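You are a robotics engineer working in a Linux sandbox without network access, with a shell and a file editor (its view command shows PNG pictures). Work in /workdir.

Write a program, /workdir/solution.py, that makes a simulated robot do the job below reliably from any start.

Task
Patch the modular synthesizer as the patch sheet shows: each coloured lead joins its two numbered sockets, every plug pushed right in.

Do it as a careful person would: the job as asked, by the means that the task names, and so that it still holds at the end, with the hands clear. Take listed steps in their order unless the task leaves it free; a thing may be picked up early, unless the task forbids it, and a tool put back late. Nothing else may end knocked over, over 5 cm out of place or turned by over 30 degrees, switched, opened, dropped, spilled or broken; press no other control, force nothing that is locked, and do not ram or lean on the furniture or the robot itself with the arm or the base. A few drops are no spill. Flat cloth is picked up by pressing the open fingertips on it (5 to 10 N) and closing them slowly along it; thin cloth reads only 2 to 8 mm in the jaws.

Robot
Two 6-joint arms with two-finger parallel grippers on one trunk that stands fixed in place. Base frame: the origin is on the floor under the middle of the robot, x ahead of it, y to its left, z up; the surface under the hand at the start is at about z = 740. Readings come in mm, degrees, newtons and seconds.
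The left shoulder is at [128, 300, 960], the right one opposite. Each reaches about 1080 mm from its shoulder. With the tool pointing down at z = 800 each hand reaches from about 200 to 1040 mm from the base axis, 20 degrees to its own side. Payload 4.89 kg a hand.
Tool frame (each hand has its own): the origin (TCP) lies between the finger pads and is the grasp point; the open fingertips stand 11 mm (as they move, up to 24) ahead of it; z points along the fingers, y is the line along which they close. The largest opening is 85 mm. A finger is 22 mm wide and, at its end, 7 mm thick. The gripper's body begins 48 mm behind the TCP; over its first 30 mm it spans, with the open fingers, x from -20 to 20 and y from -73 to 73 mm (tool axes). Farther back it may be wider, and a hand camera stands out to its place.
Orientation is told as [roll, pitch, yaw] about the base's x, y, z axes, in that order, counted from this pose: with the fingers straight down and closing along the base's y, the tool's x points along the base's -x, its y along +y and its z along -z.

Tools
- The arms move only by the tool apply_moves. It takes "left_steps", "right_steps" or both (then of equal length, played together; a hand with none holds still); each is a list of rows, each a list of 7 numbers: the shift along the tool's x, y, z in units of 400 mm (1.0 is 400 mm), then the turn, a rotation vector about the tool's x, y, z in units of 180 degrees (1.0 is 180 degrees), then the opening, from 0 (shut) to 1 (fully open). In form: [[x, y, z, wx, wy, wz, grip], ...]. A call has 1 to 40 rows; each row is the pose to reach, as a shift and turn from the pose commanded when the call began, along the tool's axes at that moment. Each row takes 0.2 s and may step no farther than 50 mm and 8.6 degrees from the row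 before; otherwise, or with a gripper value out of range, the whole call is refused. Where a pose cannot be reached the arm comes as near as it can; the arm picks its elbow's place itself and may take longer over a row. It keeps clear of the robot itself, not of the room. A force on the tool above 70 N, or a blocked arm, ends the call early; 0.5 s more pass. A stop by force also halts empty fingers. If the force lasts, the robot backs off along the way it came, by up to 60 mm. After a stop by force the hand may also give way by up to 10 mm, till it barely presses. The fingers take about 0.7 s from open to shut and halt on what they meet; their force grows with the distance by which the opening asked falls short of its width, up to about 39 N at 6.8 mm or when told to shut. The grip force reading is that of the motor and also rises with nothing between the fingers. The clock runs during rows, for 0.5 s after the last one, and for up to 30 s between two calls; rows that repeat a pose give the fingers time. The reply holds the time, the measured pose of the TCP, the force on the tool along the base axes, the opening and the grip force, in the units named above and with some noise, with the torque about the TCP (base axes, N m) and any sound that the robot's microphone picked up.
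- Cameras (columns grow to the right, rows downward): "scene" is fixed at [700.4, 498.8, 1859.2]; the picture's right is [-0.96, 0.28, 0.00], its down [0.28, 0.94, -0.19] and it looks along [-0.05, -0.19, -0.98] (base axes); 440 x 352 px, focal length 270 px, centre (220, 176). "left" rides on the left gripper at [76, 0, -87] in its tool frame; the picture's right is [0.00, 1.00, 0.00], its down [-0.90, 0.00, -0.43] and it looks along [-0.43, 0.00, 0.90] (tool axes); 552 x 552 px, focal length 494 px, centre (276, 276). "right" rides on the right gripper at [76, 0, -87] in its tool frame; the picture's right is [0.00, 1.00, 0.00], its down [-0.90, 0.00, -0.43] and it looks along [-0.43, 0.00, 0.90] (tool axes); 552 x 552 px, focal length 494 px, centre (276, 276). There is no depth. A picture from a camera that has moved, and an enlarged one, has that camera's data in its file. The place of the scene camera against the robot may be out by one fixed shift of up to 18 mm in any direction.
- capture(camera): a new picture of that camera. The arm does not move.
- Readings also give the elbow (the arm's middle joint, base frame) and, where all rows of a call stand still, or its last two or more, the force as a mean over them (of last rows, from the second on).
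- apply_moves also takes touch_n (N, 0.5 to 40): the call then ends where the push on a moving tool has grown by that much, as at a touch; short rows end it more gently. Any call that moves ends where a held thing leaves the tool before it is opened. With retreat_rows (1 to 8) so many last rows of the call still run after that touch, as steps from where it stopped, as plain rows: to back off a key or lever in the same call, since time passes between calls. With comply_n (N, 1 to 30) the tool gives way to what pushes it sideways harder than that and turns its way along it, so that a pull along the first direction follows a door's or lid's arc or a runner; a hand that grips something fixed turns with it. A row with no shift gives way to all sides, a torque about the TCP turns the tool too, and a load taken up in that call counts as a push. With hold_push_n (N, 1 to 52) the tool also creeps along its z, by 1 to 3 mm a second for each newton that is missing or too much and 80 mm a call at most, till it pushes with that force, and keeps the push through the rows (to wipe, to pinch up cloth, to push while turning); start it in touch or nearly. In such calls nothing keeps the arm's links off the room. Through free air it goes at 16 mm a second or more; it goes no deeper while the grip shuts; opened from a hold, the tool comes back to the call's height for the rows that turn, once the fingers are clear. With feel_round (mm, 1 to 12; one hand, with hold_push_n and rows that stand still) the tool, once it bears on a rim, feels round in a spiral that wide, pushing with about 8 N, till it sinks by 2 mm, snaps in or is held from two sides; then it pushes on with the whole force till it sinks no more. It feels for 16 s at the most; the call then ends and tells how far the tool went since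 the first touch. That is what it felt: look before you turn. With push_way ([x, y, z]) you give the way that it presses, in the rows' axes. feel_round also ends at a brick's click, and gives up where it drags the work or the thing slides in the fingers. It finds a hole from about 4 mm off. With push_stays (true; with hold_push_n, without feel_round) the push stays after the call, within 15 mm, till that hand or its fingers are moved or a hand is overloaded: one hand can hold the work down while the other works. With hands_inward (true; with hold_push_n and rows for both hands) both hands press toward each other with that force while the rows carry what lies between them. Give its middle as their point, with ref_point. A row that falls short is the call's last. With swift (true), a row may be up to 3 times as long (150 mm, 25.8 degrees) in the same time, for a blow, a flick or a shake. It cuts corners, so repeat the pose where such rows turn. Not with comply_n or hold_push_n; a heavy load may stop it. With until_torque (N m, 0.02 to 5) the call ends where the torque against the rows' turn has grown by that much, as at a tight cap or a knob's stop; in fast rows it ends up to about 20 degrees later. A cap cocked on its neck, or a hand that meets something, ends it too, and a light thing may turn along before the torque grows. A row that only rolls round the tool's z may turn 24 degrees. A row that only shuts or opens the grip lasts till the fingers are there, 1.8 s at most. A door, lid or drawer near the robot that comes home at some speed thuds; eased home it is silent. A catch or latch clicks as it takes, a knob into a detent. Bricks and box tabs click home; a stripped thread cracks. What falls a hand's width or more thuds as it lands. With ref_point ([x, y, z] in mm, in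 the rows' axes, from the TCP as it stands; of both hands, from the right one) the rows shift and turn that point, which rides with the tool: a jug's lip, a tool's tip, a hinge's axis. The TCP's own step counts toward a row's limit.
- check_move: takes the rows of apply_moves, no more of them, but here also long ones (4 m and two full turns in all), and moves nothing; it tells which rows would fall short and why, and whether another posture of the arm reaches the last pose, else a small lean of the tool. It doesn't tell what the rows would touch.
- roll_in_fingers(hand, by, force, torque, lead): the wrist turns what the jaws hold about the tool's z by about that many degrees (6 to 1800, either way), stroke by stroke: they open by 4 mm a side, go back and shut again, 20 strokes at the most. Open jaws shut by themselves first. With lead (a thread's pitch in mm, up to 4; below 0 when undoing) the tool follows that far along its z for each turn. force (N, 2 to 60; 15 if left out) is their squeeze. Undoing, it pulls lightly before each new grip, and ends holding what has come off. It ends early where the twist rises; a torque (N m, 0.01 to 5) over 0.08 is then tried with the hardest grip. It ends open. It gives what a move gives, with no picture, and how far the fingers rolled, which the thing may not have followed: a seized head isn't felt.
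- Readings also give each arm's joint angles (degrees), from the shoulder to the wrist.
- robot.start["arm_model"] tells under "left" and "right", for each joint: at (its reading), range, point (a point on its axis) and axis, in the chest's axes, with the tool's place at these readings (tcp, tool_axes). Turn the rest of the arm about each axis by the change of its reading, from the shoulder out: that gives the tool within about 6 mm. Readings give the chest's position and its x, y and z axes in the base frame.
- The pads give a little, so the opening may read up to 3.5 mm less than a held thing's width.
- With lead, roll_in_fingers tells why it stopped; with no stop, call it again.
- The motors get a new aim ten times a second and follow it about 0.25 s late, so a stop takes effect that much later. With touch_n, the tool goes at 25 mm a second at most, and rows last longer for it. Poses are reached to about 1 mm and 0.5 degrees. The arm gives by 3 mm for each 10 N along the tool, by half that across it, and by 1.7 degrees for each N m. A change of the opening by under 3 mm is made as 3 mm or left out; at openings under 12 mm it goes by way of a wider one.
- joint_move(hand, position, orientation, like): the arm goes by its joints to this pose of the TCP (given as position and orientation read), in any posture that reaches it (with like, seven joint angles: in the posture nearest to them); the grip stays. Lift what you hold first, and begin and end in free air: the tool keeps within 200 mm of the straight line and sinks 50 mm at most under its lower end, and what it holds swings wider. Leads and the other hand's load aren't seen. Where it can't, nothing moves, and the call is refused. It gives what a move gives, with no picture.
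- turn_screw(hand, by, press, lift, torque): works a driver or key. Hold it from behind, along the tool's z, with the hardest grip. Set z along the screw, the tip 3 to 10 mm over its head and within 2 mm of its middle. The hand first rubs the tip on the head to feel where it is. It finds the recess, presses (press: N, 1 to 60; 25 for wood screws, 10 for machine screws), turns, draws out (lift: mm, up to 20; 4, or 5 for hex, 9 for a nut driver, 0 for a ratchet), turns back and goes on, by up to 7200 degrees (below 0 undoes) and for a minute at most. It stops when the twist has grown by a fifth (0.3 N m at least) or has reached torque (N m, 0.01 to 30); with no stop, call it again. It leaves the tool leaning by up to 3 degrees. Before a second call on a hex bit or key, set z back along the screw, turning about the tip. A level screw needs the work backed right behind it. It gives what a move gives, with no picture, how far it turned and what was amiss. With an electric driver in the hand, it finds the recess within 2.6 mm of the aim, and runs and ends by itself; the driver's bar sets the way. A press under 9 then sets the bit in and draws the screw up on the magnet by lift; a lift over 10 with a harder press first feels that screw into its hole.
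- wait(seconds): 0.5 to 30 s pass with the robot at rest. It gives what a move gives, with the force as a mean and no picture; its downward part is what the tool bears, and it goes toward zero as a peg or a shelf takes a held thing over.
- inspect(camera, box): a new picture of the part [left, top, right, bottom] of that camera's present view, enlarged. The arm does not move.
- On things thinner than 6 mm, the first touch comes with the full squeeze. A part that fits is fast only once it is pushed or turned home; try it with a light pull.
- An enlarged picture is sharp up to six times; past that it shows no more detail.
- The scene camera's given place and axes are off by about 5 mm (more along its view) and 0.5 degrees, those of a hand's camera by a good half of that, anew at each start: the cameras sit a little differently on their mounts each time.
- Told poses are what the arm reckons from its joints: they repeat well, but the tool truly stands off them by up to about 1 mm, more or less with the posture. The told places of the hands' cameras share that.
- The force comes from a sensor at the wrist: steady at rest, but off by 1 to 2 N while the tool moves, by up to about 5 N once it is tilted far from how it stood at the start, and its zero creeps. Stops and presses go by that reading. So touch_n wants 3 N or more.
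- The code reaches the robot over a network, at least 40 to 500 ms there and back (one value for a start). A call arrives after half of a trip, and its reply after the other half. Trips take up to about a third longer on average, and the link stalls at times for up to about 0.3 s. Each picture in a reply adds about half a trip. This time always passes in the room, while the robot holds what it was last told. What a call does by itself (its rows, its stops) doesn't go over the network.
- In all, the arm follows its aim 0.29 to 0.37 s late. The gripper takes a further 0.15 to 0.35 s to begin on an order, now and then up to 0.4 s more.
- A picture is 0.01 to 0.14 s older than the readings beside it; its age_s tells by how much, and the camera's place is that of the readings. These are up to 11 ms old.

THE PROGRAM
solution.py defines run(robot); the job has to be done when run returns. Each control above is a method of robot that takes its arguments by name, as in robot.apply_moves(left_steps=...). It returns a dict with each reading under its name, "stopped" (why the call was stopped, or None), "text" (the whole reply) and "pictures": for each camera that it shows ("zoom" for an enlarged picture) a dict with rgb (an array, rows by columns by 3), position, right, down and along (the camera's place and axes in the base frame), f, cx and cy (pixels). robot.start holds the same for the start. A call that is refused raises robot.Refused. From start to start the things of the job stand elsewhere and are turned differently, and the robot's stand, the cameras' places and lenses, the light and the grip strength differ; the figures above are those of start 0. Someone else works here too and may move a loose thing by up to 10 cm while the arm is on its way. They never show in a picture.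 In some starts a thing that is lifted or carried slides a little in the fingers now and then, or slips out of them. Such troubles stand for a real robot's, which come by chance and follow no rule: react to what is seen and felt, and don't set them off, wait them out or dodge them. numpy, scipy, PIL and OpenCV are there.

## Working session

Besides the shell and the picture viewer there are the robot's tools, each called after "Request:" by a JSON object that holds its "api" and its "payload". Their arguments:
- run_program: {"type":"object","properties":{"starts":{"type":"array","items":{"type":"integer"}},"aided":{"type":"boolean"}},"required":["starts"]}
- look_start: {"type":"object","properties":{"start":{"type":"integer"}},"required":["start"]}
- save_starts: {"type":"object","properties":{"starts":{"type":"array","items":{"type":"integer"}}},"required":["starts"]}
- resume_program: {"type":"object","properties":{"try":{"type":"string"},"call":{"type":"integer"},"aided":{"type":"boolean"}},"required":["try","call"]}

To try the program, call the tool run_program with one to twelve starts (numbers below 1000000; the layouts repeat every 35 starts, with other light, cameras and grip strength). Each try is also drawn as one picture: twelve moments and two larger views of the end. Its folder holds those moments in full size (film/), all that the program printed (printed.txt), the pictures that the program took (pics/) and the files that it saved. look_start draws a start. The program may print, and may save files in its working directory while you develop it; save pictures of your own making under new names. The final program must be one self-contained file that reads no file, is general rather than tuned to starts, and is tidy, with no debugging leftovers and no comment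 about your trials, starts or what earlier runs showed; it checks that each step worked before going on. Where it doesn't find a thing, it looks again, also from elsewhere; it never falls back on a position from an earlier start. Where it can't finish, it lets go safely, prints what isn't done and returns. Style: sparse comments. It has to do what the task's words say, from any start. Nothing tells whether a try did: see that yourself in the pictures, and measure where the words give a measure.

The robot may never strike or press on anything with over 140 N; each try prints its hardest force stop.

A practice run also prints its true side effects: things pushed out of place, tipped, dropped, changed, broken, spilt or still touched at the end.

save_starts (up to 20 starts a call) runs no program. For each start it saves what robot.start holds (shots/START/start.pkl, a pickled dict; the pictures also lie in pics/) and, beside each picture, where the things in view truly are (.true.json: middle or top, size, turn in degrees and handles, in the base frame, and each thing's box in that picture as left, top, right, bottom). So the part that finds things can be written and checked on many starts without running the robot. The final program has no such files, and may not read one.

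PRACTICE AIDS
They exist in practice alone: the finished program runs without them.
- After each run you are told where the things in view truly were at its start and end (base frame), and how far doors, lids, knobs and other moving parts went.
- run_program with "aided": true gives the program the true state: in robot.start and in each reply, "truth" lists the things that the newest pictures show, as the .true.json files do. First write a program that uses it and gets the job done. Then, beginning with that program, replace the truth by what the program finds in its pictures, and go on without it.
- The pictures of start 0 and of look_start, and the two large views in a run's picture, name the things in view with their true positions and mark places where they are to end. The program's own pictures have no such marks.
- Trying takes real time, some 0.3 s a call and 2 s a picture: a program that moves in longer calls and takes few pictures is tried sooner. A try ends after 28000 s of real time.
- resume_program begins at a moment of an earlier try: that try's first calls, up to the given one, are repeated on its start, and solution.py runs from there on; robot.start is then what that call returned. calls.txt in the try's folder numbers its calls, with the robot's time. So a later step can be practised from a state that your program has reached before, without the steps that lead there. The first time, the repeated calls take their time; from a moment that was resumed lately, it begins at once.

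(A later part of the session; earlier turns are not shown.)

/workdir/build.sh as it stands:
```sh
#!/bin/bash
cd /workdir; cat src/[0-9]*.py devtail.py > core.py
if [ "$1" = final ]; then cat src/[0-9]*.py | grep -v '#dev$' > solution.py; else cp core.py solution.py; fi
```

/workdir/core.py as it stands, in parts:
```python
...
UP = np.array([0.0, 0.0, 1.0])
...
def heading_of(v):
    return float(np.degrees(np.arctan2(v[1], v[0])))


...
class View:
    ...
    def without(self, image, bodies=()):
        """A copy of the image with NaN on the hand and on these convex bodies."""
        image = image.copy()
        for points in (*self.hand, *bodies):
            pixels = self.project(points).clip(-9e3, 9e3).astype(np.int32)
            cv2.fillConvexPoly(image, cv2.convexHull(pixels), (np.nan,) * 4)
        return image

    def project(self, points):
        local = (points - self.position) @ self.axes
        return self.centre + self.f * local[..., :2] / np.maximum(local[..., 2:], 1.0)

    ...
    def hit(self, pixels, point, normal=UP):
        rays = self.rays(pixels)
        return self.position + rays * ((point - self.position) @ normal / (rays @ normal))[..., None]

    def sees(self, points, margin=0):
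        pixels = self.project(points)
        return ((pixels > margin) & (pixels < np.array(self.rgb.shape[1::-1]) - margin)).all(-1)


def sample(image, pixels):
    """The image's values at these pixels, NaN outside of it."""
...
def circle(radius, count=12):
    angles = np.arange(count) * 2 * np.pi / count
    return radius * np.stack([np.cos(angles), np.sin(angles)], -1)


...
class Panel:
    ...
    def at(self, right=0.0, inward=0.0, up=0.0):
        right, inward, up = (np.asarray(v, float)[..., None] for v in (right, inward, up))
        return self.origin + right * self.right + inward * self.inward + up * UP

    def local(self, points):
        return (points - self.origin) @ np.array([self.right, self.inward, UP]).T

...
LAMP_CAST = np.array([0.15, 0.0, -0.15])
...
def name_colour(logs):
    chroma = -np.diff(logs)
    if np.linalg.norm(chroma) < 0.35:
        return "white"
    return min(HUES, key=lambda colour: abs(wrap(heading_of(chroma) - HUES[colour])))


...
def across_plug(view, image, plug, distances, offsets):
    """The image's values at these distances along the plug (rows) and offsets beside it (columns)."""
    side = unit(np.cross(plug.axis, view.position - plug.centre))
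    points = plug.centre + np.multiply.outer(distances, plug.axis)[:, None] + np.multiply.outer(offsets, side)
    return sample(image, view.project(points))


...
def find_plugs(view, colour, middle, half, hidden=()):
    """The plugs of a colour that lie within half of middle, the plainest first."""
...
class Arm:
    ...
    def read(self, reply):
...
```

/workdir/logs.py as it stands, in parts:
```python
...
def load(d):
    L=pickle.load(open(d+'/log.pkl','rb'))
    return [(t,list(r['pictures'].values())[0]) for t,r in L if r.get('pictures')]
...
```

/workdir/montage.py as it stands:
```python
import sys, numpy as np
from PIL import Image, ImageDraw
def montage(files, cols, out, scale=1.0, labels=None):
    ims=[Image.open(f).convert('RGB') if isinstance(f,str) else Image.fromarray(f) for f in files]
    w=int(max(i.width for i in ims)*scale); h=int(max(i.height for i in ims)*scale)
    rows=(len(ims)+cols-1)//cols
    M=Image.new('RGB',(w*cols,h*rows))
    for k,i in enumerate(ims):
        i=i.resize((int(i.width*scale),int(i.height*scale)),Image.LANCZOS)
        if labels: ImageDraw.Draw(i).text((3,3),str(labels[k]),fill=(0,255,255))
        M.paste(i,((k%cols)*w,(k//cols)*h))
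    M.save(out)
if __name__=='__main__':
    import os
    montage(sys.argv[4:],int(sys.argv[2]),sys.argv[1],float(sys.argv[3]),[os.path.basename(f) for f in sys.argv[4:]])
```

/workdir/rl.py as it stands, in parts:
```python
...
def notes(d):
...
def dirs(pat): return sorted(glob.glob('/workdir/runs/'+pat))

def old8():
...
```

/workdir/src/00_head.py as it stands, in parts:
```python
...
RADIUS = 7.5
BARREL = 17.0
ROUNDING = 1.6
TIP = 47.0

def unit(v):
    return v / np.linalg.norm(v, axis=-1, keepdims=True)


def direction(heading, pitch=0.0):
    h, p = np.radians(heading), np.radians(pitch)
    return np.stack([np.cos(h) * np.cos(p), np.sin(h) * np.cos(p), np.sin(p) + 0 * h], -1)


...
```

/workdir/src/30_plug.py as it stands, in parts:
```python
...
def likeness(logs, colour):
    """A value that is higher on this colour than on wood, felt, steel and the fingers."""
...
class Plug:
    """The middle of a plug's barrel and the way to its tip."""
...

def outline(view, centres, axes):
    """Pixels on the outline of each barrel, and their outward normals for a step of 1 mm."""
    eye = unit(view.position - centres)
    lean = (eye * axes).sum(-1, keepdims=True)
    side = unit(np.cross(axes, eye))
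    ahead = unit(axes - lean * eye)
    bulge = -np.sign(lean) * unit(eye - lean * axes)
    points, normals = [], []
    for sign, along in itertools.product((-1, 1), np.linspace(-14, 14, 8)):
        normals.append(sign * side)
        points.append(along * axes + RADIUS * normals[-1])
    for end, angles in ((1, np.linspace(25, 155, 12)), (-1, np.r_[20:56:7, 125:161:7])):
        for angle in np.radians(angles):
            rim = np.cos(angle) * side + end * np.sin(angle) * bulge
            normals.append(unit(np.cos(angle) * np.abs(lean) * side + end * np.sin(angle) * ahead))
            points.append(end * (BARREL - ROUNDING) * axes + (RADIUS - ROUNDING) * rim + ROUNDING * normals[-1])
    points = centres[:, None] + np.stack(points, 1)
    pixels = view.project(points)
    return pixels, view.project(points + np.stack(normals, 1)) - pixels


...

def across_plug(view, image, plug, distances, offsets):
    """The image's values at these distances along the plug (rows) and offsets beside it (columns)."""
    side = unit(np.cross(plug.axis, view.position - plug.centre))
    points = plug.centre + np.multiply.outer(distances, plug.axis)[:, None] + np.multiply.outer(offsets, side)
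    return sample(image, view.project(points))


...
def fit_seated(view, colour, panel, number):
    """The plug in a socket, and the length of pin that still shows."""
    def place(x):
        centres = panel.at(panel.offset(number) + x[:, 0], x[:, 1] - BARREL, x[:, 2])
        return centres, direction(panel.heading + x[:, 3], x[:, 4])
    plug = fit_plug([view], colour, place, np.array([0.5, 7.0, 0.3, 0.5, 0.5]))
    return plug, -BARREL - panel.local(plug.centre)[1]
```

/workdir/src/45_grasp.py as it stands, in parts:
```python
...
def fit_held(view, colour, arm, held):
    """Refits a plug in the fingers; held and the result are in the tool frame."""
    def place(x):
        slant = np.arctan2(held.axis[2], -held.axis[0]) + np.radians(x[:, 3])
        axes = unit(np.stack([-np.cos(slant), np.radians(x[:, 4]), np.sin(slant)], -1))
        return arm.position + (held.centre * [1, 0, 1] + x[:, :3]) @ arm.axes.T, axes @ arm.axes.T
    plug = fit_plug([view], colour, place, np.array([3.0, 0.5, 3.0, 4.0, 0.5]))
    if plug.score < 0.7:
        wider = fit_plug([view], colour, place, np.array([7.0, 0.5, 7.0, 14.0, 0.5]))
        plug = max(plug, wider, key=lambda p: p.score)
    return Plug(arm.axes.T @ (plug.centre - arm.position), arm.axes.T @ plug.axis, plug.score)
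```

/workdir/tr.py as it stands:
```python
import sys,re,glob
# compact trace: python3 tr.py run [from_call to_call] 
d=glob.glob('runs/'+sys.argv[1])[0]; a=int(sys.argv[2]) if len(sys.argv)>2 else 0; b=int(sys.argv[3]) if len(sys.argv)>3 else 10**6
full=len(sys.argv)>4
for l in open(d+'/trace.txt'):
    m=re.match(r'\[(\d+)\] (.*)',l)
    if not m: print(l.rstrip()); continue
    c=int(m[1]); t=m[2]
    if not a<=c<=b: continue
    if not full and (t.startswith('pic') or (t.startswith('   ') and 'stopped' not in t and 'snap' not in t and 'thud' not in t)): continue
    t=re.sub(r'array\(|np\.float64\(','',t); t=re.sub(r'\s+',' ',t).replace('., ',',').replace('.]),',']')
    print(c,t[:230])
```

View /workdir/view/a.png

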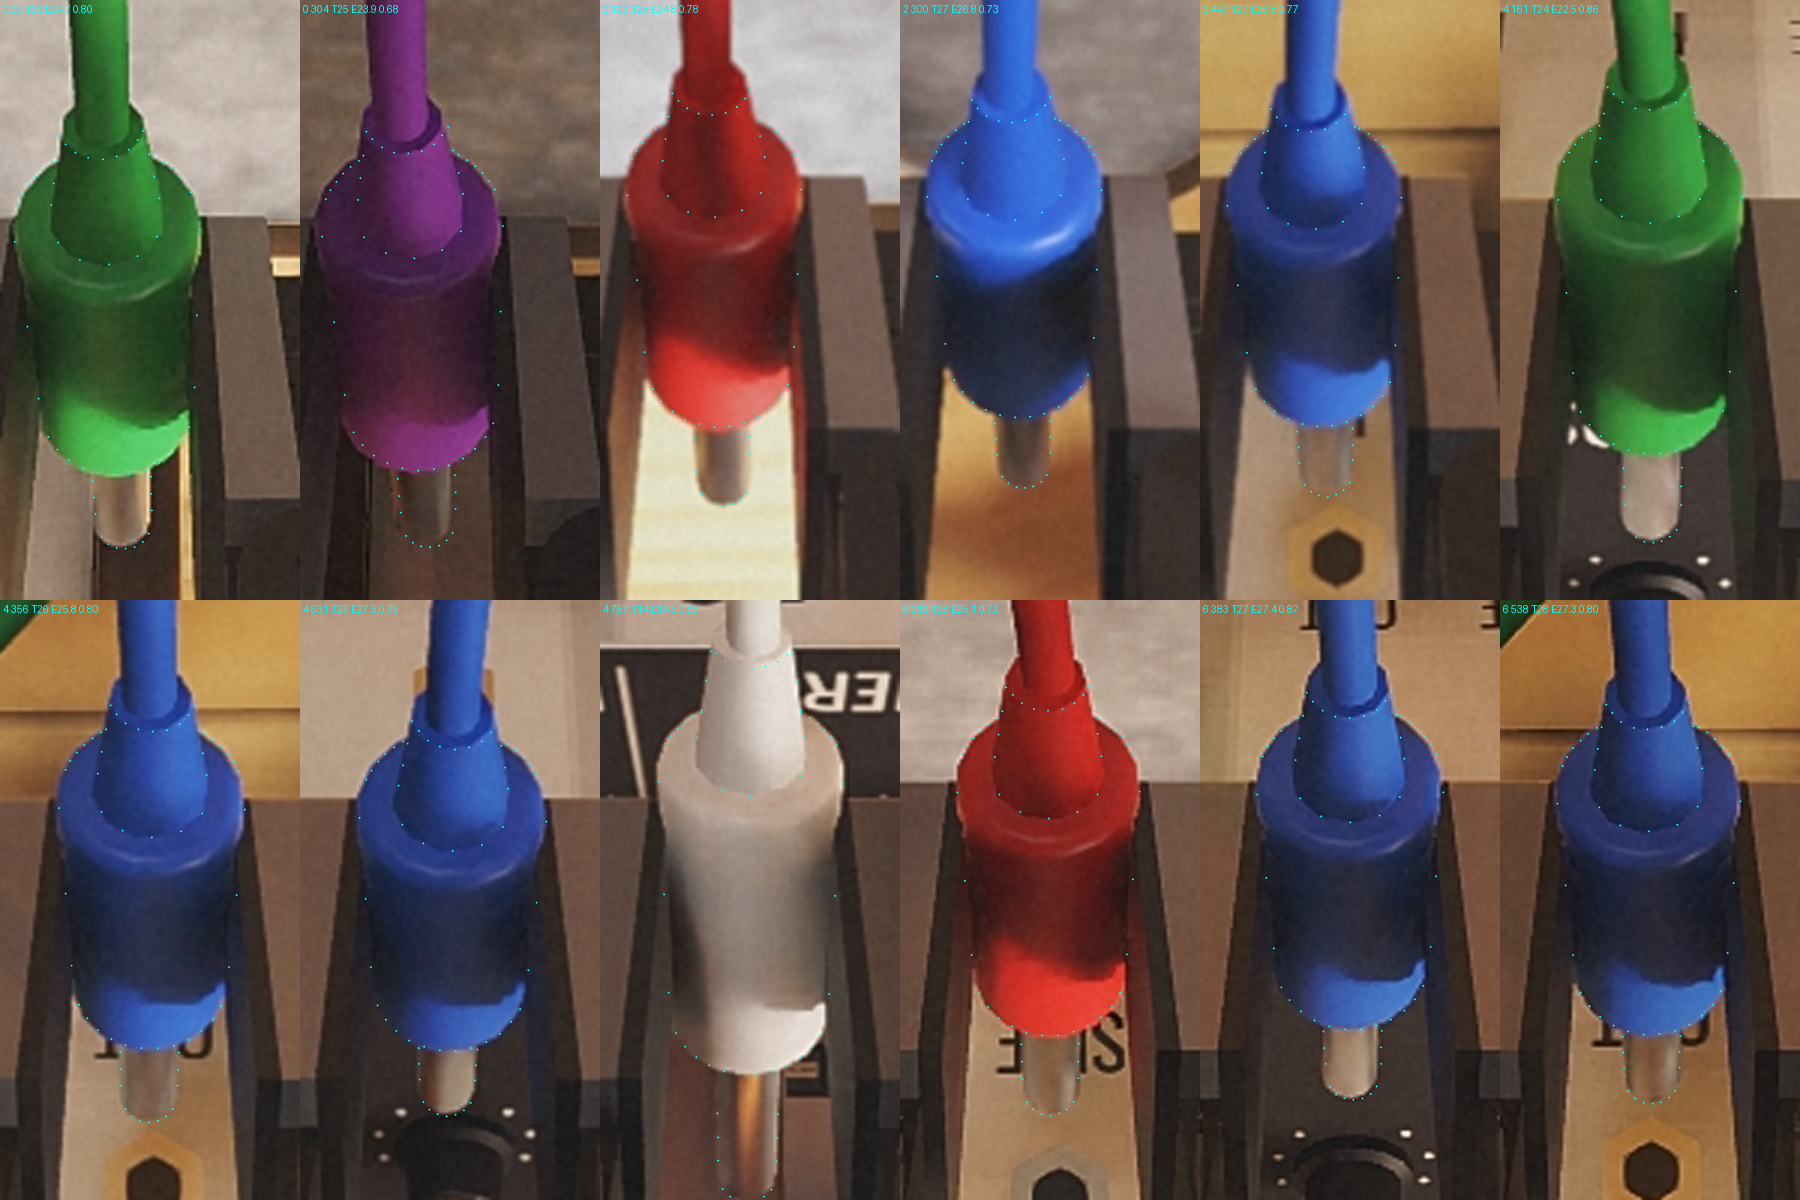

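```bash
cd /workdir && python3 - <<'E'
s=open('src/30_plug.py').read()
a=s.index("def outline(view"); b=s.index("def across_plug")
new='''def flank(alongs, radii):
    return [(along, radius, 0.0, angle) for along, radius in np.broadcast(alongs, radii) for angle in (0, 180)]


def arc(along, radius, rounding, angles):
    return [(along, radius - rounding, rounding, angle) for angle in angles]


# Points on a plug's edges: place along the axis, radius, rounding, and angle round the axis.
SILHOUETTE = np.array(arc(BARREL - 1.6, RADIUS, 1.6, np.linspace(25, 155, 12))
                      + arc(1.6 - BARREL, RADIUS, 1.6, -np.r_[20:56:7, 125:161:7])
                      + flank([-14, 0, 14], RADIUS) + flank([-10, -6, -3, 6, 10], RADIUS))
TAIL = np.array(flank(np.linspace(-28, -19, 4), np.linspace(3.1, 4.25, 4))
                + arc(-29, 3.0, 0, np.linspace(30, 150, 7)) + arc(-BARREL, 4.5, 0, np.linspace(30, 150, 5)))
PIN = np.array(flank([34, 38.5, 43], 3.1) + arc(TIP - 1.5, 3.1, 1.5, np.linspace(30, 150, 7)))
EDGES = np.r_[SILHOUETTE[:-10], TAIL, PIN]


def outline(view, centres, axes, edges):
    """Pixels on these edges of each plug, and their outward normals for a step of 1 mm."""
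    centres, axes = centres[:, None], axes[:, None]
    eye = unit(view.position - centres)
    lean = (eye * axes).sum(-1, keepdims=True)
    side, ahead, bulge = unit(np.cross(axes, eye)), unit(axes - lean * eye), np.sign(lean) * unit(lean * axes - eye)
    along, radius, rounding, angle = edges.T[..., None]
    cos, sin = np.cos(np.radians(angle)), np.sin(np.radians(angle))
    normals = unit(cos * (np.abs(lean) + 1e-6) * side + sin * ahead)
    points = centres + along * axes + radius * (cos * side + sin * bulge) + rounding * normals
    pixels = view.project(points)
    return pixels, view.project(points + normals) - pixels


def colour_score(view, image, centres, axes, width):
    """How much more of the colour there is just inside each barrel than just outside."""
    pixels, normals = outline(view, centres, axes, SILHOUETTE)
    step = sample(image, pixels - width * normals) - sample(image, pixels + width * normals)
    return np.nan_to_num(np.tanh(step / 0.35)).mean(1)


def edge_score(view, edges, centres, axes, width):
    """How plainly each plug's edges show, whether light on dark or dark on light."""
    pixels, normals = outline(view, centres, axes, edges)
    across, along = (np.linalg.norm(sample(view.logs, pixels - step) - sample(view.logs, pixels + step), axis=-1)
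                     for step in (width * normals, width * normals[..., ::-1] * [1, -1]))
    return np.nan_to_num(np.tanh((across - 0.7 * along) / 0.35)).mean(1)


def fit_plug(views, colour, place, spread, edges=None):
    """The plug that fits all views best; place turns rows of parameters into poses."""
    images = [likeness(view.logs, colour) for view in views]

    def scores(tries, width):
        centres, axes = place(tries)
        for view, image in zip(views, images):
            step = max(width, 0.9 * np.linalg.norm(centres[0] - view.position) / view.f)
            score = colour_score(view, image, centres, axes, step)
            yield score if edges is None else MIX * score + (1 - MIX) * edge_score(view, edges, centres, axes, step)

    random = np.random.default_rng(0)
    mean, cover = np.zeros(len(spread)), np.diag(np.square(spread))
    for width in (1.8, 1.5, 1.3, 1.0, 0.8, 0.6, 0.5, 0.4, 0.3, 0.3, 0.3, 0.3):
        tries = random.multivariate_normal(mean, cover, 700 if edges is None else 1200)
        merit = np.mean(list(scores(tries, width)), 0) - 0.003 * np.square(tries / spread).sum(1)
        best = tries[np.argsort(-merit)[:35]]
        mean, cover = best.mean(0), 1.5 * np.cov(best.T) + np.diag(np.square(spread)) * 1e-4
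    centres, axes = place(mean[None])
    return Plug(centres[0], axes[0], float(min(scores(mean[None], 1.2 if edges is None else 0.6))[0]))


def fit_lying(views, colour, guess, spread, edges=None):
    """Refits a plug's x, y, heading, height and pitch."""
    def place(x):
        return guess.centre + x[:, [0, 1, 3]], direction(guess.heading + x[:, 2], guess.pitch + x[:, 4])
    return fit_plug(views, colour, place, np.array(spread), edges)


'''
s=s[:a]+new+s[b:]
s=s.replace("np.array([0.5, 7.0, 0.3, 0.5, 0.5]))","np.array([0.5, 7.0, 0.3, 0.5, 0.5]), EDGES[:-len(PIN)])")
s=s.replace("HUES =","MIX = 0.25\nHUES =")
open('src/30_plug.py','w').write(s)
s=open('src/00_head.py').read().replace("ROUNDING = 1.6\n",""); open('src/00_head.py','w').write(s)
s=open('src/45_grasp.py').read()
a=s.index("    plug = fit_plug([view], colour, place, np.array([3.0"); b=s.index("    return Plug(arm.axes.T @ (plug.centre")
s=s[:a]+'''    plug = max((fit_plug([view], colour, place, np.array(spread), EDGES)
                for spread in ((2.0, 0.5, 2.0, 2.5, 0.5), (5.0, 0.5, 5.0, 8.0, 0.5))), key=lambda fit: fit.score)
'''+s[b:]
open('src/45_grasp.py','w').write(s)
E
./build.sh
cat > t_fit4.py <<'E'
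import sys,pickle,core,re
from rl import *
from multiprocessing import Pool
S=pickle.load(open('set10.pkl','rb'))
class A: pass
sl=lambda p:np.degrees(np.arctan2(p.axis[2],-p.axis[0]))
def one(a):
    n,pert,mix=a; core.MIX=mix
    v=view(n); c,ax=n['true']
    if n['tag']=='near':
        p=fit_lying([view(n['far']),v],n['colour'],Plug(c,ax*[1,1,0]),(2.5,2.5,2,4,4),EDGES)
        return p.pitch-Plug(c,ax).pitch,p.centre[2]-c[2],(p.centre-c)@ax,p.score
    R=n['axes']; arm=A(); arm.position,arm.axes=n['position'],R
    h=Plug(R.T@(c-n['position'])*[1,0,1],R.T@ax*[1,0,1])
    s=np.radians(sl(h)+pert[2]); up=np.array([-h.axis[2],0,h.axis[0]])
    g=Plug(h.centre+pert[0]*h.axis+(pert[1]-1.5)*up,[-np.cos(s),0,np.sin(s)])
    f=fit_held(v,n['colour'],arm,g)
    return sl(f)-sl(h),(f.tip-h.tip)@up,(f.tip-h.tip)@h.axis,f.score
if __name__=='__main__':
  with Pool() as pool:
   for mix in map(float,sys.argv[1:]):
    for pert in ('near',(0,0,0),(0,-4,-12),(6,0,12)):
        line=f'{mix} {str(pert):12s}'
        for col in ('red','blue','purple','white'):
            sub=[n for n in S if (n['tag']=='near')==(pert=='near') and n['colour']==col]; sub=sub[::max(1,len(sub)//(30 if col=='white' else 8))]
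            r=np.array(pool.map(one,[(n,pert,mix) for n in sub]))
            line+=f" | {col[:3]} {np.median(r[:,0]):.1f}±{r[:,0].std():.1f} u{np.median(r[:,1]):.1f}±{r[:,1].std():.1f} a{np.median(r[:,2]):.1f} {r[:,3].min():.2f}"
        print(line)
E
export OMP_NUM_THREADS=1; time python3 t_fit4.py 0 0.2 0.4
```

```text
0.0 near         | red -0.2±0.4 u-2.1±0.7 a-0.1 0.67 | blu -0.2±0.4 u-1.6±0.5 a-0.6 0.60 | pur -0.3±0.3 u-1.5±0.6 a-0.6 0.58 | whi -0.6±0.9 u-1.3±0.6 a-0.6 0.00
0.0 (0, 0, 0)    | red -0.2±0.1 u-2.2±0.6 a0.6 0.80 | blu -0.1±0.2 u-1.9±0.4 a-0.0 0.75 | pur -0.3±0.3 u-2.0±0.7 a0.6 0.71 | whi 0.3±1.3 u-1.3±0.8 a-0.5 0.52
0.0 (0, -4, -12) | red -0.1±0.1 u-2.2±0.8 a0.2 0.78 | blu -0.3±6.3 u-1.5±3.6 a0.5 0.56 | pur -0.5±0.3 u-2.0±0.7 a0.9 0.71 | whi -0.1±1.9 u-1.3±1.7 a-0.0 0.55
0.0 (6, 0, 12)   | red -0.1±11.8 u-2.4±9.8 a0.6 0.59 | blu -0.1±3.4 u-1.8±0.5 a-0.4 0.69 | pur -0.1±0.3 u-1.8±0.6 a0.6 0.71 | whi 0.1±9.7 u-1.5±5.0 a-0.4 0.56
0.2 near         | red -0.2±0.4 u-2.1±0.7 a-0.0 0.70 | blu -0.3±0.4 u-1.2±0.5 a-0.8 0.63 | pur -0.4±0.3 u-1.6±0.6 a-0.6 0.61 | whi -0.6±0.9 u-1.2±0.6 a-0.7 0.00
0.2 (0, 0, 0)    | red -0.1±0.1 u-2.4±0.7 a0.6 0.80 | blu -0.1±0.2 u-1.7±0.4 a-0.5 0.77 | pur -0.3±0.3 u-1.8±0.6 a0.8 0.71 | whi -0.0±1.0 u-1.2±0.9 a-0.6 0.49
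0.2 (0, -4, -12) | red -0.3±0.1 u-2.4±0.7 a1.1 0.79 | blu -0.2±0.2 u-1.6±0.4 a-0.6 0.77 | pur -0.4±0.5 u-1.9±0.6 a1.4 0.71 | whi -0.1±1.9 u-1.1±1.7 a-0.2 0.53
0.2 (6, 0, 12)   | red -0.3±0.1 u-2.4±0.7 a1.0 0.79 | blu -0.2±0.2 u-1.5±0.3 a-0.6 0.77 | pur -0.3±0.2 u-2.3±0.7 a1.4 0.72 | whi 0.2±10.9 u-1.4±7.7 a-0.7 0.49
0.4 near         | red -0.2±0.4 u-2.1±0.6 a-0.1 0.73 | blu -0.3±0.4 u-1.0±0.5 a-1.0 0.66 | pur -0.5±0.3 u-1.4±0.6 a-0.8 0.65 | whi -0.6±0.9 u-1.2±0.6 a-0.8 0.00
0.4 (0, 0, 0)    | red -0.2±0.2 u-2.3±0.6 a1.0 0.79 | blu -0.1±0.2 u-1.5±0.4 a-0.5 0.79 | pur -0.3±0.4 u-1.7±0.5 a0.8 0.72 | whi 0.0±0.7 u-1.3±0.8 a-0.5 0.50
0.4 (0, -4, -12) | red -0.4±0.1 u-2.4±0.7 a1.3 0.79 | blu -0.2±0.2 u-1.3±0.4 a-0.5 0.80 | pur -0.3±0.3 u-1.8±0.6 a1.3 0.73 | whi -0.2±1.9 u-1.2±1.0 a-0.5 0.45
0.4 (6, 0, 12)   | red -0.4±0.1 u-2.4±0.7 a1.2 0.79 | blu -0.3±0.2 u-1.4±0.3 a-0.6 0.80 | pur -0.2±0.3 u-1.8±0.6 a0.7 0.73 | whi 0.2±12.8 u-1.3±10.7 a-0.7 0.50
real	3m1.271s
user	5m10.078s
sys	0m19.129s
```

```bash
cd /workdir && python3 tr.py 010_start2 0 25 | cut -c1-200;  python3 tr.py 010_start2 640 740 | grep -v " tip" | cut -c1-200
```

```text
3 row [831.9 231.6 787. ] -44.74 12
5 row [804. 207.1 787. ] -44.63 14
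19 cal [ 2.2 1.3 -6.3 -0.1 0.3 0.2] [812.3 205.1 786.1] -45.03 {1, 2, 3, 4, 5, 6, 7, 8, 9, 10, 11, 12, 13, 14}
21 sheet {'red': [1, 7], 'green': [3, 9], 'yellow': [4, 6], 'blue': [8, 11], 'purple': [10, 12], 'white': [13, 14]}
25 plugs red []
25 plugs red [([-364,-102] -2, 0.81), ([-405,-101] -2, 0.76)]
25 plugs green []
25 plugs green [([-283,-104] -2, 0.76), ([-324,-103] -1, 0.74)]
25 plugs yellow []
25 plugs yellow []
25 plugs blue [([ 228,-117] 0, 0.8), ([ 187,-117] -1, 0.79)]
25 plugs blue []
25 plugs purple [([ 309,-118] 0, 0.84), ([ 269,-118] 0, 0.82)]
25 plugs purple []
25 plugs white [([ 391,-118] 0, 0.96), ([ 351,-118] 0, 0.93), ([ 181,-201] -1, 0.6), ([ 338,-266] 175, 0.31), ([253,-85] -14, 0.28), ([ 250,-275] 16, 0.26)]
25 plugs white [([-414,-149] 179, 0.61), ([-184,-76] 0, 0.58), ([-412,-78] -179, 0.49), ([-188,-146] 166, 0.48), ([-190,-284] 174, 0.3), ([-383,-59] 73, 0.28)]
25 == green 9 0
25 grasp (0, 25, 0)
641 plugs white [([-184,-72] -6, 0.34), ([-237,-51] -1, 0.31)]
641 setback the plug is not where it was
645 plugs yellow [([-200,-108] 1, 0.74), ([ 31,-69] 5, 0.31)]
645 == yellow 6 0
645 grasp (0, 25, 0)
647 plugs yellow [([-239,-106] 0, 0.78), ([-201,-88] 8, 0.46)]
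649 lying [-200.8 -88. -34. ] -38.51 -5.43 0.47
651 short 0.20
654 held [ 0.9 0. 22.1] [-39.8 0. 45.6] -> [11. -0.9 21.1] [-27.9 -0.6 47.4] 0.71
656 held [11. -0.9 21.1] [-27.9 -0.6 47.4] -> [16.1 -0.1 18.5] [-26.4 -0.3 38.8] 0.92
656 setback the plug sits badly in the fingers
658  l 1202.50 [897.7 403.8 773.5] [-38.4 25.5 -0.2] F [ 3.2 -0.3 1. ] gap 14.80 stopped in row 11 (left hand): the force on the tool changed by as much as was asked; the commanded pose now lies on th
662 plugs yellow [([-198,-97] 11, 0.48), ([-166,-180] -127, 0.3)]
664 plugs yellow []
666 plugs yellow [([-198,-90] 11, 0.77), ([-166,-180] -139, 0.35)]
666 == yellow 6 1
666 grasp (0, 25, 0)
668 plugs yellow [([-199,-89] 11, 0.88)]
670 lying [-198.1 -89.7 -31.3] -33.93 -2.12 0.89
672  l 1224.90 [882.1 412.9 777.9] [-34.1 25.1 0. ] F [ 3.1 -0.4 1.5] gap 21.70 stopped in row 10 (left hand): the force on the tool changed by as much as was asked; the commanded pose now lies on the
674 short -0.19
677 held [ 1.2 0. 21. ] [-40.6 0. 42.5] -> [ 1.9 0.1 21.5] [-39.4 0.1 44. ] 0.77
679 held [ 1.9 0.1 21.5] [-39.4 0.1 44. ] -> [ 1.5 -0.4 22.2] [-40. -0.3 44.3] 0.84
679 track [-0.1 0.1 -0. ] 0.84
679 brace 73.00 22 30
682 braced [-1.3 -0.2 0.3] [-5.7 -4.2 39.8]
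684 held [ 1.5 -0.4 22.2] [-40. -0.3 44.3] -> [ 1.6 -0.3 21.4] [-39.7 -0.3 43.8] 0.84
684 hole [-0.2 -0. 0.1]
687  l 1257.30 [821.5 277.2 805.4] [-44.8 27.9 0.2] F [ 1.6 1.4 -1. ] gap 14.80 stopped in row 17 (left hand): the force on the tool changed by as much as was asked; the commanded pose now lies on the
694  l 1269.10 [834.2 264.6 806.1] [-44.7 27.5 -0.1] F [-12. 12.7 0.9] gap 14.80 snap
700 track [-0.2 -0.1 0. ] 0.93
700 seated -0.16 0.94 True
704 plugs yellow [([-175,-169] 41, 0.41), ([ -66,-162] 0, 0.34)]
706 plugs yellow []
708 plugs yellow [([-237,-98] 35, 0.7), ([-160,-183] -128, 0.44)]
708 == yellow 4 1
708 grasp (0, 25, 0)
710 plugs yellow []
710 setback the plug is not where it was
713 plugs yellow [([-234,-101] 34, 0.56), ([ -66,-204] 166, 0.37)]
713 == yellow 4 2
713 grasp (0, 25, 0)
715 plugs yellow []
715 setback the plug is not where it was
718 plugs yellow []
720 plugs yellow []
722 plugs yellow []
724 track [-0.2 -0.1 -0. ] 0.94
724 final [(11, -0.1, 0.96), (10, -0.2, 0.9), (12, -0.2, 0.93)]
726 track [ 0.1 -0.3 0. ] 0.94
726 final [(9, -0.6, 0.93), (7, -0.4, 0.95), (8, -0.4, 0.95), (11, -0.3, 0.97), (10, -0.4, 0.95)]
728 track [0.1 0.2 0.1] 0.94
728 final [(7, -0.4, 0.97), (8, -0.4, 0.96), (6, -0.5, 0.93)]
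730 track [-0.1 -0.1 0. ] 0.93
730 final [(3, -1.2, 0.94), (1, -1.0, 0.93)]
732 cpu 65.03
```

```bash
cd /workdir && python3 - <<'E'
from rl import *
from montage import montage
N=[n for n in notes('010_start2') if n['call'] in (23,25,645,656,666,708,710,713,715,717,719) or (n['tag']=='over' and 640<n['call']<667)]
print([(n['call'],n['tag']) for n in N])
montage([n['file'] for n in N][:12],4,'view/a.png',0.8,[f"{n['call']} {n['tag']}" for n in N])
E
```

```text
[(23, 'over'), (25, 'over'), (645, 'over'), (656, 'check'), (662, 'over'), (664, 'over'), (666, 'over'), (708, 'over'), (710, 'far'), (713, 'over'), (715, 'far')]
```

View /workdir/view/a.png

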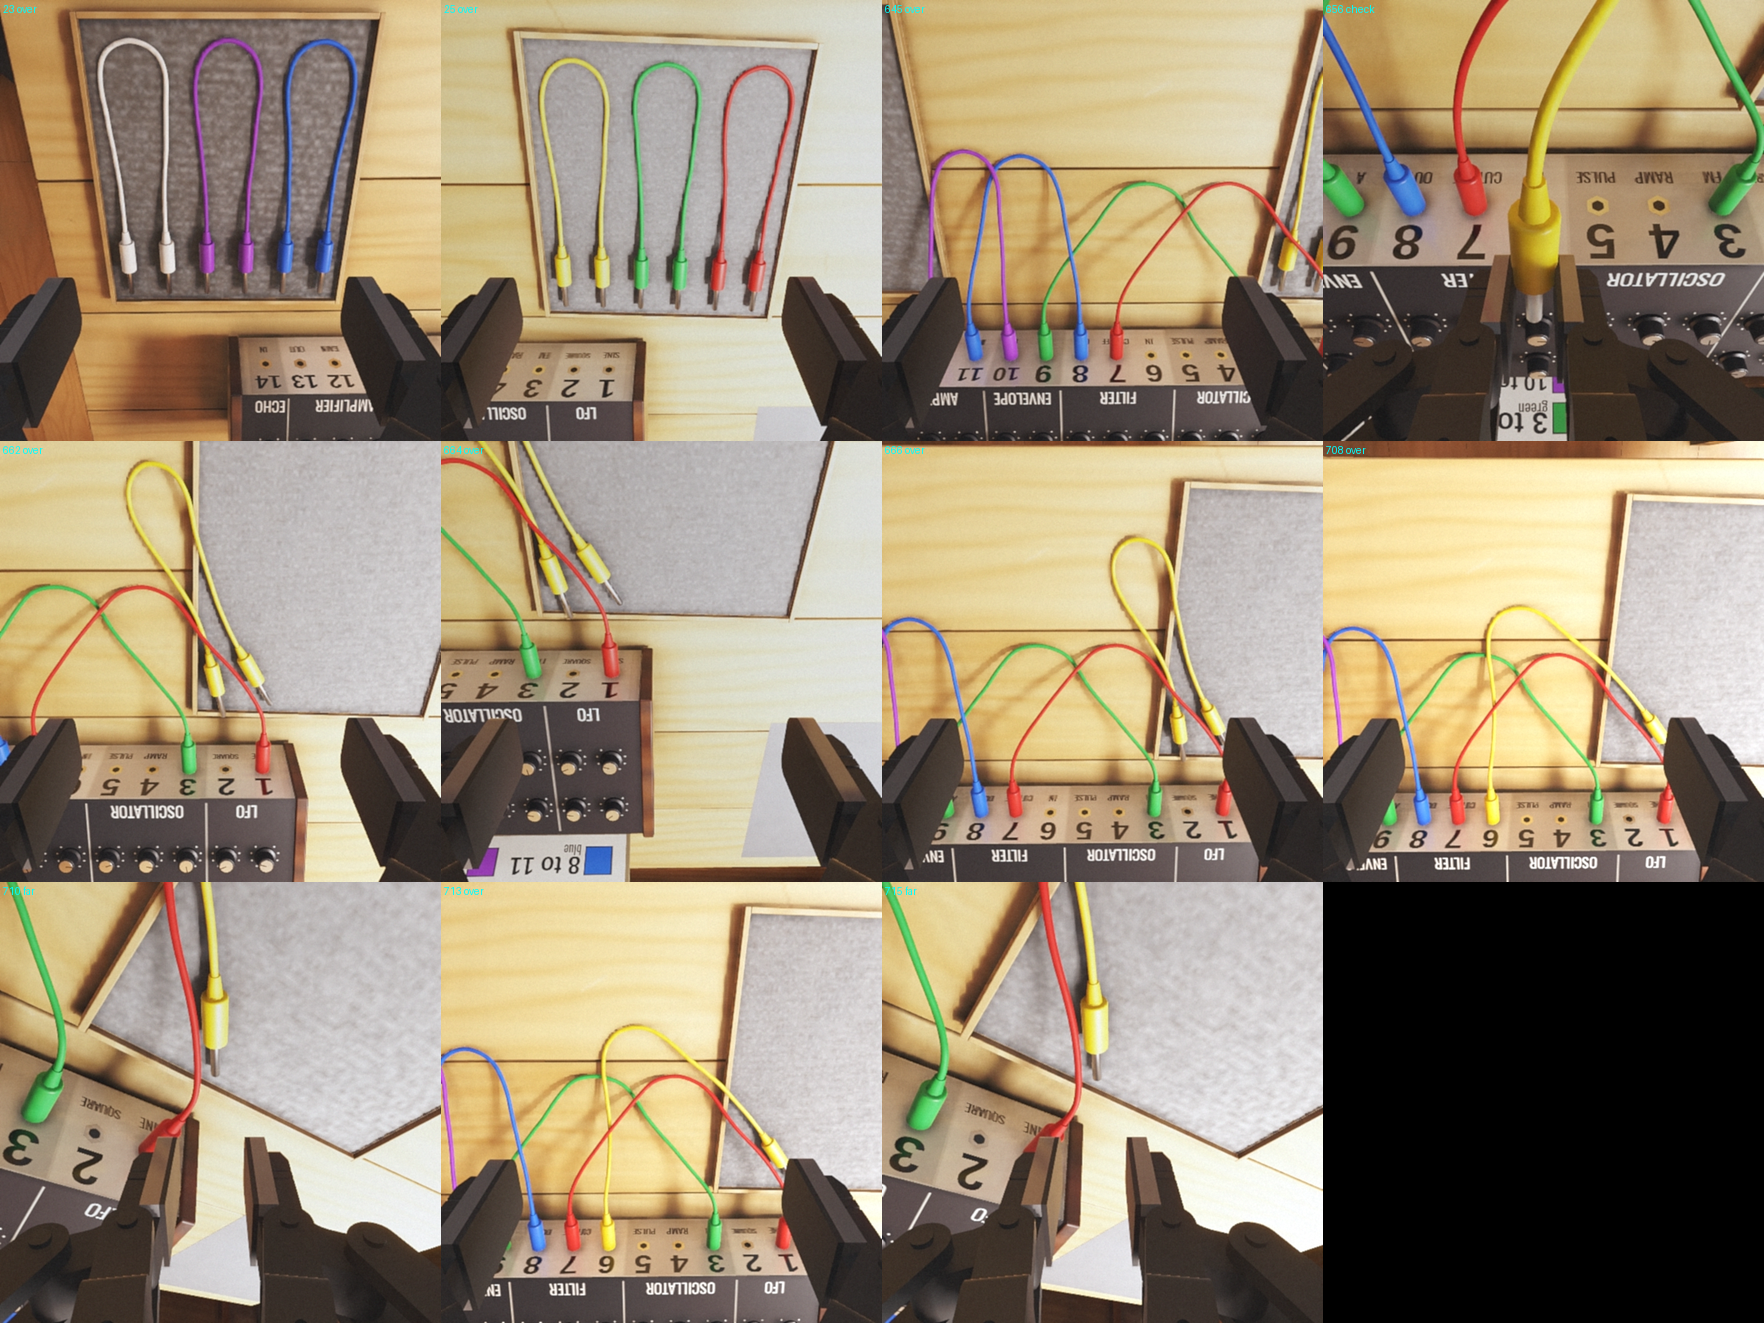

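```bash
cd /workdir && python3 - <<'E'
from rl import *
import core
def co(view, plug):
    barrel = across_plug(view, view.logs, plug, np.linspace(-12, 12, 9), np.linspace(-4, 4, 5))
    m=np.median(barrel.reshape(-1, 3), 0); ch=-np.diff(m-LAMP_CAST)
    print('   ',P.local(plug.centre).round(),round(plug.score,2),(np.exp(m)-12).round(),ch.round(2).tolist(),round(heading_of(ch)),name_colour(m-LAMP_CAST))
    return name_colour(m-LAMP_CAST)
core.colour_of=co
for n in notes('010_start2'):
    if n['call'] in (25,664,710):
        v=view(n); P=n['panel']; print(n['call'])
        find_plugs(v,'yellow',v.hit(v.centre,753.5*UP),330)
        if n['call']==25: print('white'); find_plugs(v,'white',v.hit(v.centre,753.5*UP),330)
E
```

```text
25
    [-348. -267.  -33.] 0.28 [177. 173. 172.] [-0.13, -0.15] -131 white
    [-300. -107.  -33.] 0.54 [160. 161. 153.] [-0.15, -0.11] -146 white
    [-340. -104.  -33.] 0.56 [168. 169. 162.] [-0.15, -0.11] -144 white
    [-242. -105.  -33.] 0.68 [217. 217. 150.] [-0.15, 0.2] 127 white
    [-381. -101.  -33.] 0.61 [182. 167. 167.] [-0.07, -0.15] -115 white
    [-202. -107.  -33.] 0.72 [216. 217. 147.] [-0.15, 0.21] 126 white
white
    [-414. -148.  -33.] 0.62 [187. 181. 181.] [-0.12, -0.15] -128 white
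    [-189. -147.  -33.] 0.51 [161. 150. 143.] [-0.09, -0.11] -129 white
    [-346. -259.  -33.] 0.33 [177. 173. 172.] [-0.13, -0.14] -132 white
    [-412.  -78.  -33.] 0.63 [187. 179. 178.] [-0.11, -0.14] -126 white
    [-184.  -76.  -33.] 0.59 [163. 152. 141.] [-0.09, -0.08] -139 white
    [-271. -261.  -33.] 0.26 [170. 166. 165.] [-0.13, -0.14] -132 white
    [-380.  -97.  -33.] 0.47 [184. 177. 177.] [-0.11, -0.15] -128 white
    [-245.   64.  -33.] 0.4 [183. 166. 145.] [-0.06, -0.03] -155 white
    [-190. -284.  -33.] 0.47 [162. 151. 143.] [-0.08, -0.1] -130 white
    [-158.   71.  -33.] 0.46 [173. 147. 119.] [0.0, 0.05] 89 white
664
    [-236. -100.  -33.] 0.83 [217. 218. 138.] [-0.15, 0.27] 119 white
    [-199.  -89.  -33.] 0.78 [217. 217. 135.] [-0.15, 0.3] 117 white
    [-170. -178.  -33.] 0.35 [181. 157.  78.] [-0.02, 0.49] 92 yellow
    [-165.  -59.  -33.] 0.33 [204. 181. 124.] [-0.04, 0.2] 100 white
710
    [-161.  -69.  -33.] 0.28 [212. 189. 128.] [-0.04, 0.21] 100 white
    [-236.  -98.  -33.] 0.78 [228. 229. 161.] [-0.15, 0.18] 130 white
    [-190.  -31.  -33.] 0.34 [173. 136.  85.] [0.07, 0.28] 75 white
    [-153.  -25.  -33.] 0.32 [184. 149.  93.] [0.05, 0.28] 81 white
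```

```bash
cd /workdir && python3 - <<'E'
from rl import *
for n in notes('010_start2'):
    if n['call'] in (25,710): print([t['name'] for t in n['truth']])
import json
print([t['name'] for t in json.load(open(glob.glob('shots/0/pics/*scene.true.json')[0]))]) if glob.glob('shots/0/pics/*scene.true.json') else print(glob.glob('shots/0/*'))
E
python3 tr.py 010_start6 853 892 | cut -c1-160; python3 tr.py 010_start2 561 592 | cut -c1-160
```

```text
['blue synthesizer lead', 'blue synthesizer plug', 'blue synthesizer plug', 'red synthesizer lead', 'red synthesizer plug', 'red synthesizer plug', 'purple synthesizer lead', 'purple synthesizer plug', 'purple synthesizer plug', 'green synthesizer lead', 'green synthesizer plug', 'green synthesizer plug', 'white synthesizer lead', 'white synthesizer plug', 'white synthesizer plug', 'yellow synthesizer lead']
['blue synthesizer lead', 'blue synthesizer plug', 'blue synthesizer plug', 'red synthesizer lead', 'red synthesizer plug', 'red synthesizer plug', 'purple synthesizer lead', 'purple synthesizer plug', 'purple synthesizer plug', 'green synthesizer lead', 'green synthesizer plug', 'green synthesizer plug', 'white synthesizer lead', 'white synthesizer plug', 'white synthesizer plug', 'yellow synthesizer lead']
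853 plugs white [([371,-89] -25, 0.91), ([ 386,-112] -18, 0.89), ([ 171,-151] -6, 0.29), ([ 393,-152] 170, 0.25)]
853 == white 13 3
853 grasp (0, 25, 0)
855 plugs white [([371,-88] -27, 0.94), ([ 385,-111] -19, 0.73)]
857 lying [370.3 -90.1 -29.7] -72.25 2.37 0.87
859  l 1371.20 [448.9 54.2 783.9] [-72. 24.9 -0.2] F [-0.1 0.3 0.5] gap 22.40 stopped in row 7 (left hand): the force on the tool changed by as much as was aske
861  l 1375.40 [448.4 54.9 779.3] [-72. 24.9 -0.2] F [ 0.6 -0.2 0.4] gap 18.40 stopped in row 9 (left hand): the force on the tool changed by as much as was ask
861 short 4.15
864 held [ 2. 0. 24.4] [-41.4 0. 42.4] -> [-17.4 0.3 20.7] [-47. 0.3 57.3] 0.73
866 held [-17.4 0.3 20.7] [-47. 0.3 57.3] -> [-16.4 0.9 38.8] [-52.3 0.4 69.1] 0.70
866 track [-0.1 1.3 0.3] 0.80
866 brace 282.00 100 0
869 braced [-0.2 -0.2 3.1] [-7.9 -3.5 40.3]
871 held [-16.4 0.9 38.8] [-52.3 0.4 69.1] -> [-18.4 1.2 40.5] [-53.5 0.8 71.8] 0.77
874 tip [-0. 12.9 0.4]
876 tip [ 0. 23.5 0. ] -0.14
877 tip [ 0. 25.8 0. ] 0.00
878 tip [ 0. 28.2 0. ] 0.43
879 tip [ 0. 30.8 0. ] 1.55
880 tip [ 0. 31.2 0. ] 7.57
881 tip [ 0. 33.4 0. ] 8.70
882 tip [ 0. 35.5 0. ] 10.11
886 track [0.2 0.2 0.1] 0.92
886 seated -22.11 0.05 False
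886 setback the plug did not stay in its socket
890 plugs white [([ 378,-113] -41, 0.98), ([205,-50] 22, 0.8), ([ 133,-208] 88, 0.4), ([ 17,-73] 11, 0.31)]
890 == white 13 4
890 grasp (0, 25, 0)
892 plugs white [([207,-51] 23, 0.54)]
561 held [-17.5 0.4 34.4] [-46.8 -0.2 71.1] -> [-20.2 0.9 37.4] [-49.1 0.4 74.5] 0.73
561 setback the plug sits badly in the fingers
565  l 1035.90 [450.5 69.2 779.2] [-44.6 51.8 -0.2] F [6.6 0.9 0.4] gap 14.80 stopped in row 6 (left hand): the force on the tool changed by as much as was aske
569 plugs white [([ 372,-132] -12, 0.95), ([ 352,-135] -16, 0.9), ([ 193,-353] 90, 0.46), ([ 294,-353] -90, 0.35), ([ 356,-198] -6, 0.32)]
569 == white 13 1
569 grasp (0, 25, 0)
571 plugs white [([ 372,-131] -12, 0.98), ([ 352,-135] -16, 0.92), ([ 357,-181] 160, 0.47), ([385,-81] -87, 0.35), ([ 397,-118] 175, 0.29)]
573 lying [ 373. -130.5 -33.8] -56.44 -1.34 0.97
575  l 1052.10 [452.6 39.6 785.7] [-56.2 25. 0. ] F [ 3.5 -0.4 0.6] gap 22.40 stopped in row 4 (left hand): the force on the tool changed by as much as was aske
577  l 1055.40 [451.7 39.6 782.6] [-56.7 25. 0. ] F [ 3.1 -0.2 0.4] gap 18.40 stopped in row 6 (left hand): the force on the tool changed by as much as was aske
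577 short 10.78
577 setback the fingers did not get down to the plug
580 plugs white [([ 372,-131] -11, 0.98), ([ 351,-134] -16, 0.95), ([ 351,-192] 151, 0.29), ([171,-40] -1, 0.27), ([ 137,-201] -92, 0.25), ([ 104,-167] -169, 0.
580 == white 13 2
580 grasp (0, 25, 0)
582 plugs white [([ 372,-131] -11, 0.98), ([ 352,-134] -16, 0.9), ([ 358,-181] 166, 0.4), ([385,-80] -88, 0.32), ([ 397,-125] 4, 0.3)]
584 lying [ 373. -130.3 -33.5] -56.39 -1.22 0.97
586  l 1069.40 [452.3 39.7 785.5] [-56.2 25. -0.3] F [ 3.5 -0.3 0.3] gap 22.40 stopped in row 4 (left hand): the force on the tool changed by as much as was ask
588  l 1073.60 [452.2 39.6 779. ] [-56.3 24.6 0.1] F [ 3.5 -0.7 0.2] gap 18.40 stopped in row 8 (left hand): the force on the tool changed by as much as was ask
588 short 6.93
588 setback the fingers did not get down to the plug
591 plugs white [([ 373,-132] -11, 0.95), ([ 350,-134] -14, 0.77), ([ 218,-355] 89, 0.45), ([ 337,-355] -90, 0.4), ([ 356,-201] -5, 0.35)]
591 == white 13 3
591 grasp (0, 25, 0)Traceback (most recent call last):
  File "<stdin>", line 5, in <module>
TypeError: string indices must be integers, not 'str'
```

```bash
cd /workdir && cat > colstat.py <<'E'
import sys,pickle,core
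from rl import *
core.colour_of=lambda v,p:'yellow'
rows=[]
def feat(v,p):
    b=across_plug(v,v.logs,p,np.linspace(-12,12,9),np.linspace(-5.5,5.5,7)).reshape(-1,3)
    return b
for d in dirs('009*')+dirs('010*'):
    for n in notes(d):
        if n['tag'] in('over','far') and n['truth']:
            v=view(n); P=n['panel']; hand=v.without(v.logs[...,0])
            for t in n['truth']:
                if 'plug' in t['name'] and t['centre'][2]<770:
                    ax=direction(t['yaw']+90,t['tilt']-90); p=Plug(np.array(t['centre'])-9*ax-1.5*UP,ax)
                    if v.sees(p.centre,30) and not np.isnan(across_plug(v,hand,p,[-12,12],[-5,5])).any() and np.random.rand()<(0.5 if 'white' in t['name'] else 0.15):
                        c=t['name'].split()[0]; p=fit_lying([v],c,p,(1,1,2,.01,.01))
                        if p.score>0.6: rows.append((c,d[-10:],n['call'],feat(v,p)))
            if (n['call']<95 or d.endswith('010_start2')) and np.random.rand()<0.7:
                for p in find_plugs(v,'yellow',P.at(-220,-100,-33.5),40):
                    if p.parts[0]>0.66: rows.append(('yellow',d[-10:],n['call'],feat(v,p)))
for s,P,V in old8():
    for t,v in V:
        if 'over' in t:
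            for c,r in (('yellow',-220),('white',370)):
                if v.sees(P.at(r,-100,-33.5),60):
                    for p in find_plugs(v,c,P.at(r,-100,-33.5),40)[:2]:
                        if p.parts[0]>0.66: rows.append((c,f'8_{s}',0,feat(v,p)))
pickle.dump(rows,open('cols.pkl','wb')); print(len(rows))
E
time python3 colstat.py; python3 - <<'E'
import pickle,numpy as np,cv2
R=pickle.load(open('/workdir/cols.pkl','rb'))
im=np.full((900,900,3),60,np.uint8); C=dict(red=(0,0,255),yellow=(0,255,255),green=(0,255,0),blue=(255,80,0),purple=(255,0,255),white=(255,255,255))
cv2.line(im,(450,0),(450,900),(0,0,0)); cv2.line(im,(0,450),(900,450),(0,0,0))
for c,d,k,b in R:
    ch=-np.diff(np.nanmean(b,0)); cv2.circle(im,(int(450+ch[0]*300),int(450-ch[1]*300)),2,C[c],-1)
cv2.imwrite('/workdir/view/a.png',im)
for c in ('white','yellow'):
    for name,f in (('mean',lambda y:y.mean()),('p75',lambda y:np.percentile(y,75))):
        y=np.array([f(2*b[:,1]-b[:,0]-b[:,2]) for cc,d,k,b in R if cc==c]); print(c,name,len(y),np.percentile(y,[0,2,10,50,90,98,100]).round(2))
E
```

```text
223
white mean 106 [-0.05 -0.04 -0.01 -0.    0.04  0.11  0.13]
white p75 106 [-0.03 -0.01 -0.01  0.01  0.07  0.16  0.17]
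yellow mean 57 [0.52 0.53 0.6  0.85 1.06 1.11 1.14]
yellow p75 57 [0.69 0.81 0.87 1.15 1.33 1.39 1.39]
real	0m16.962s
user	0m16.635s
sys	0m0.248s
```

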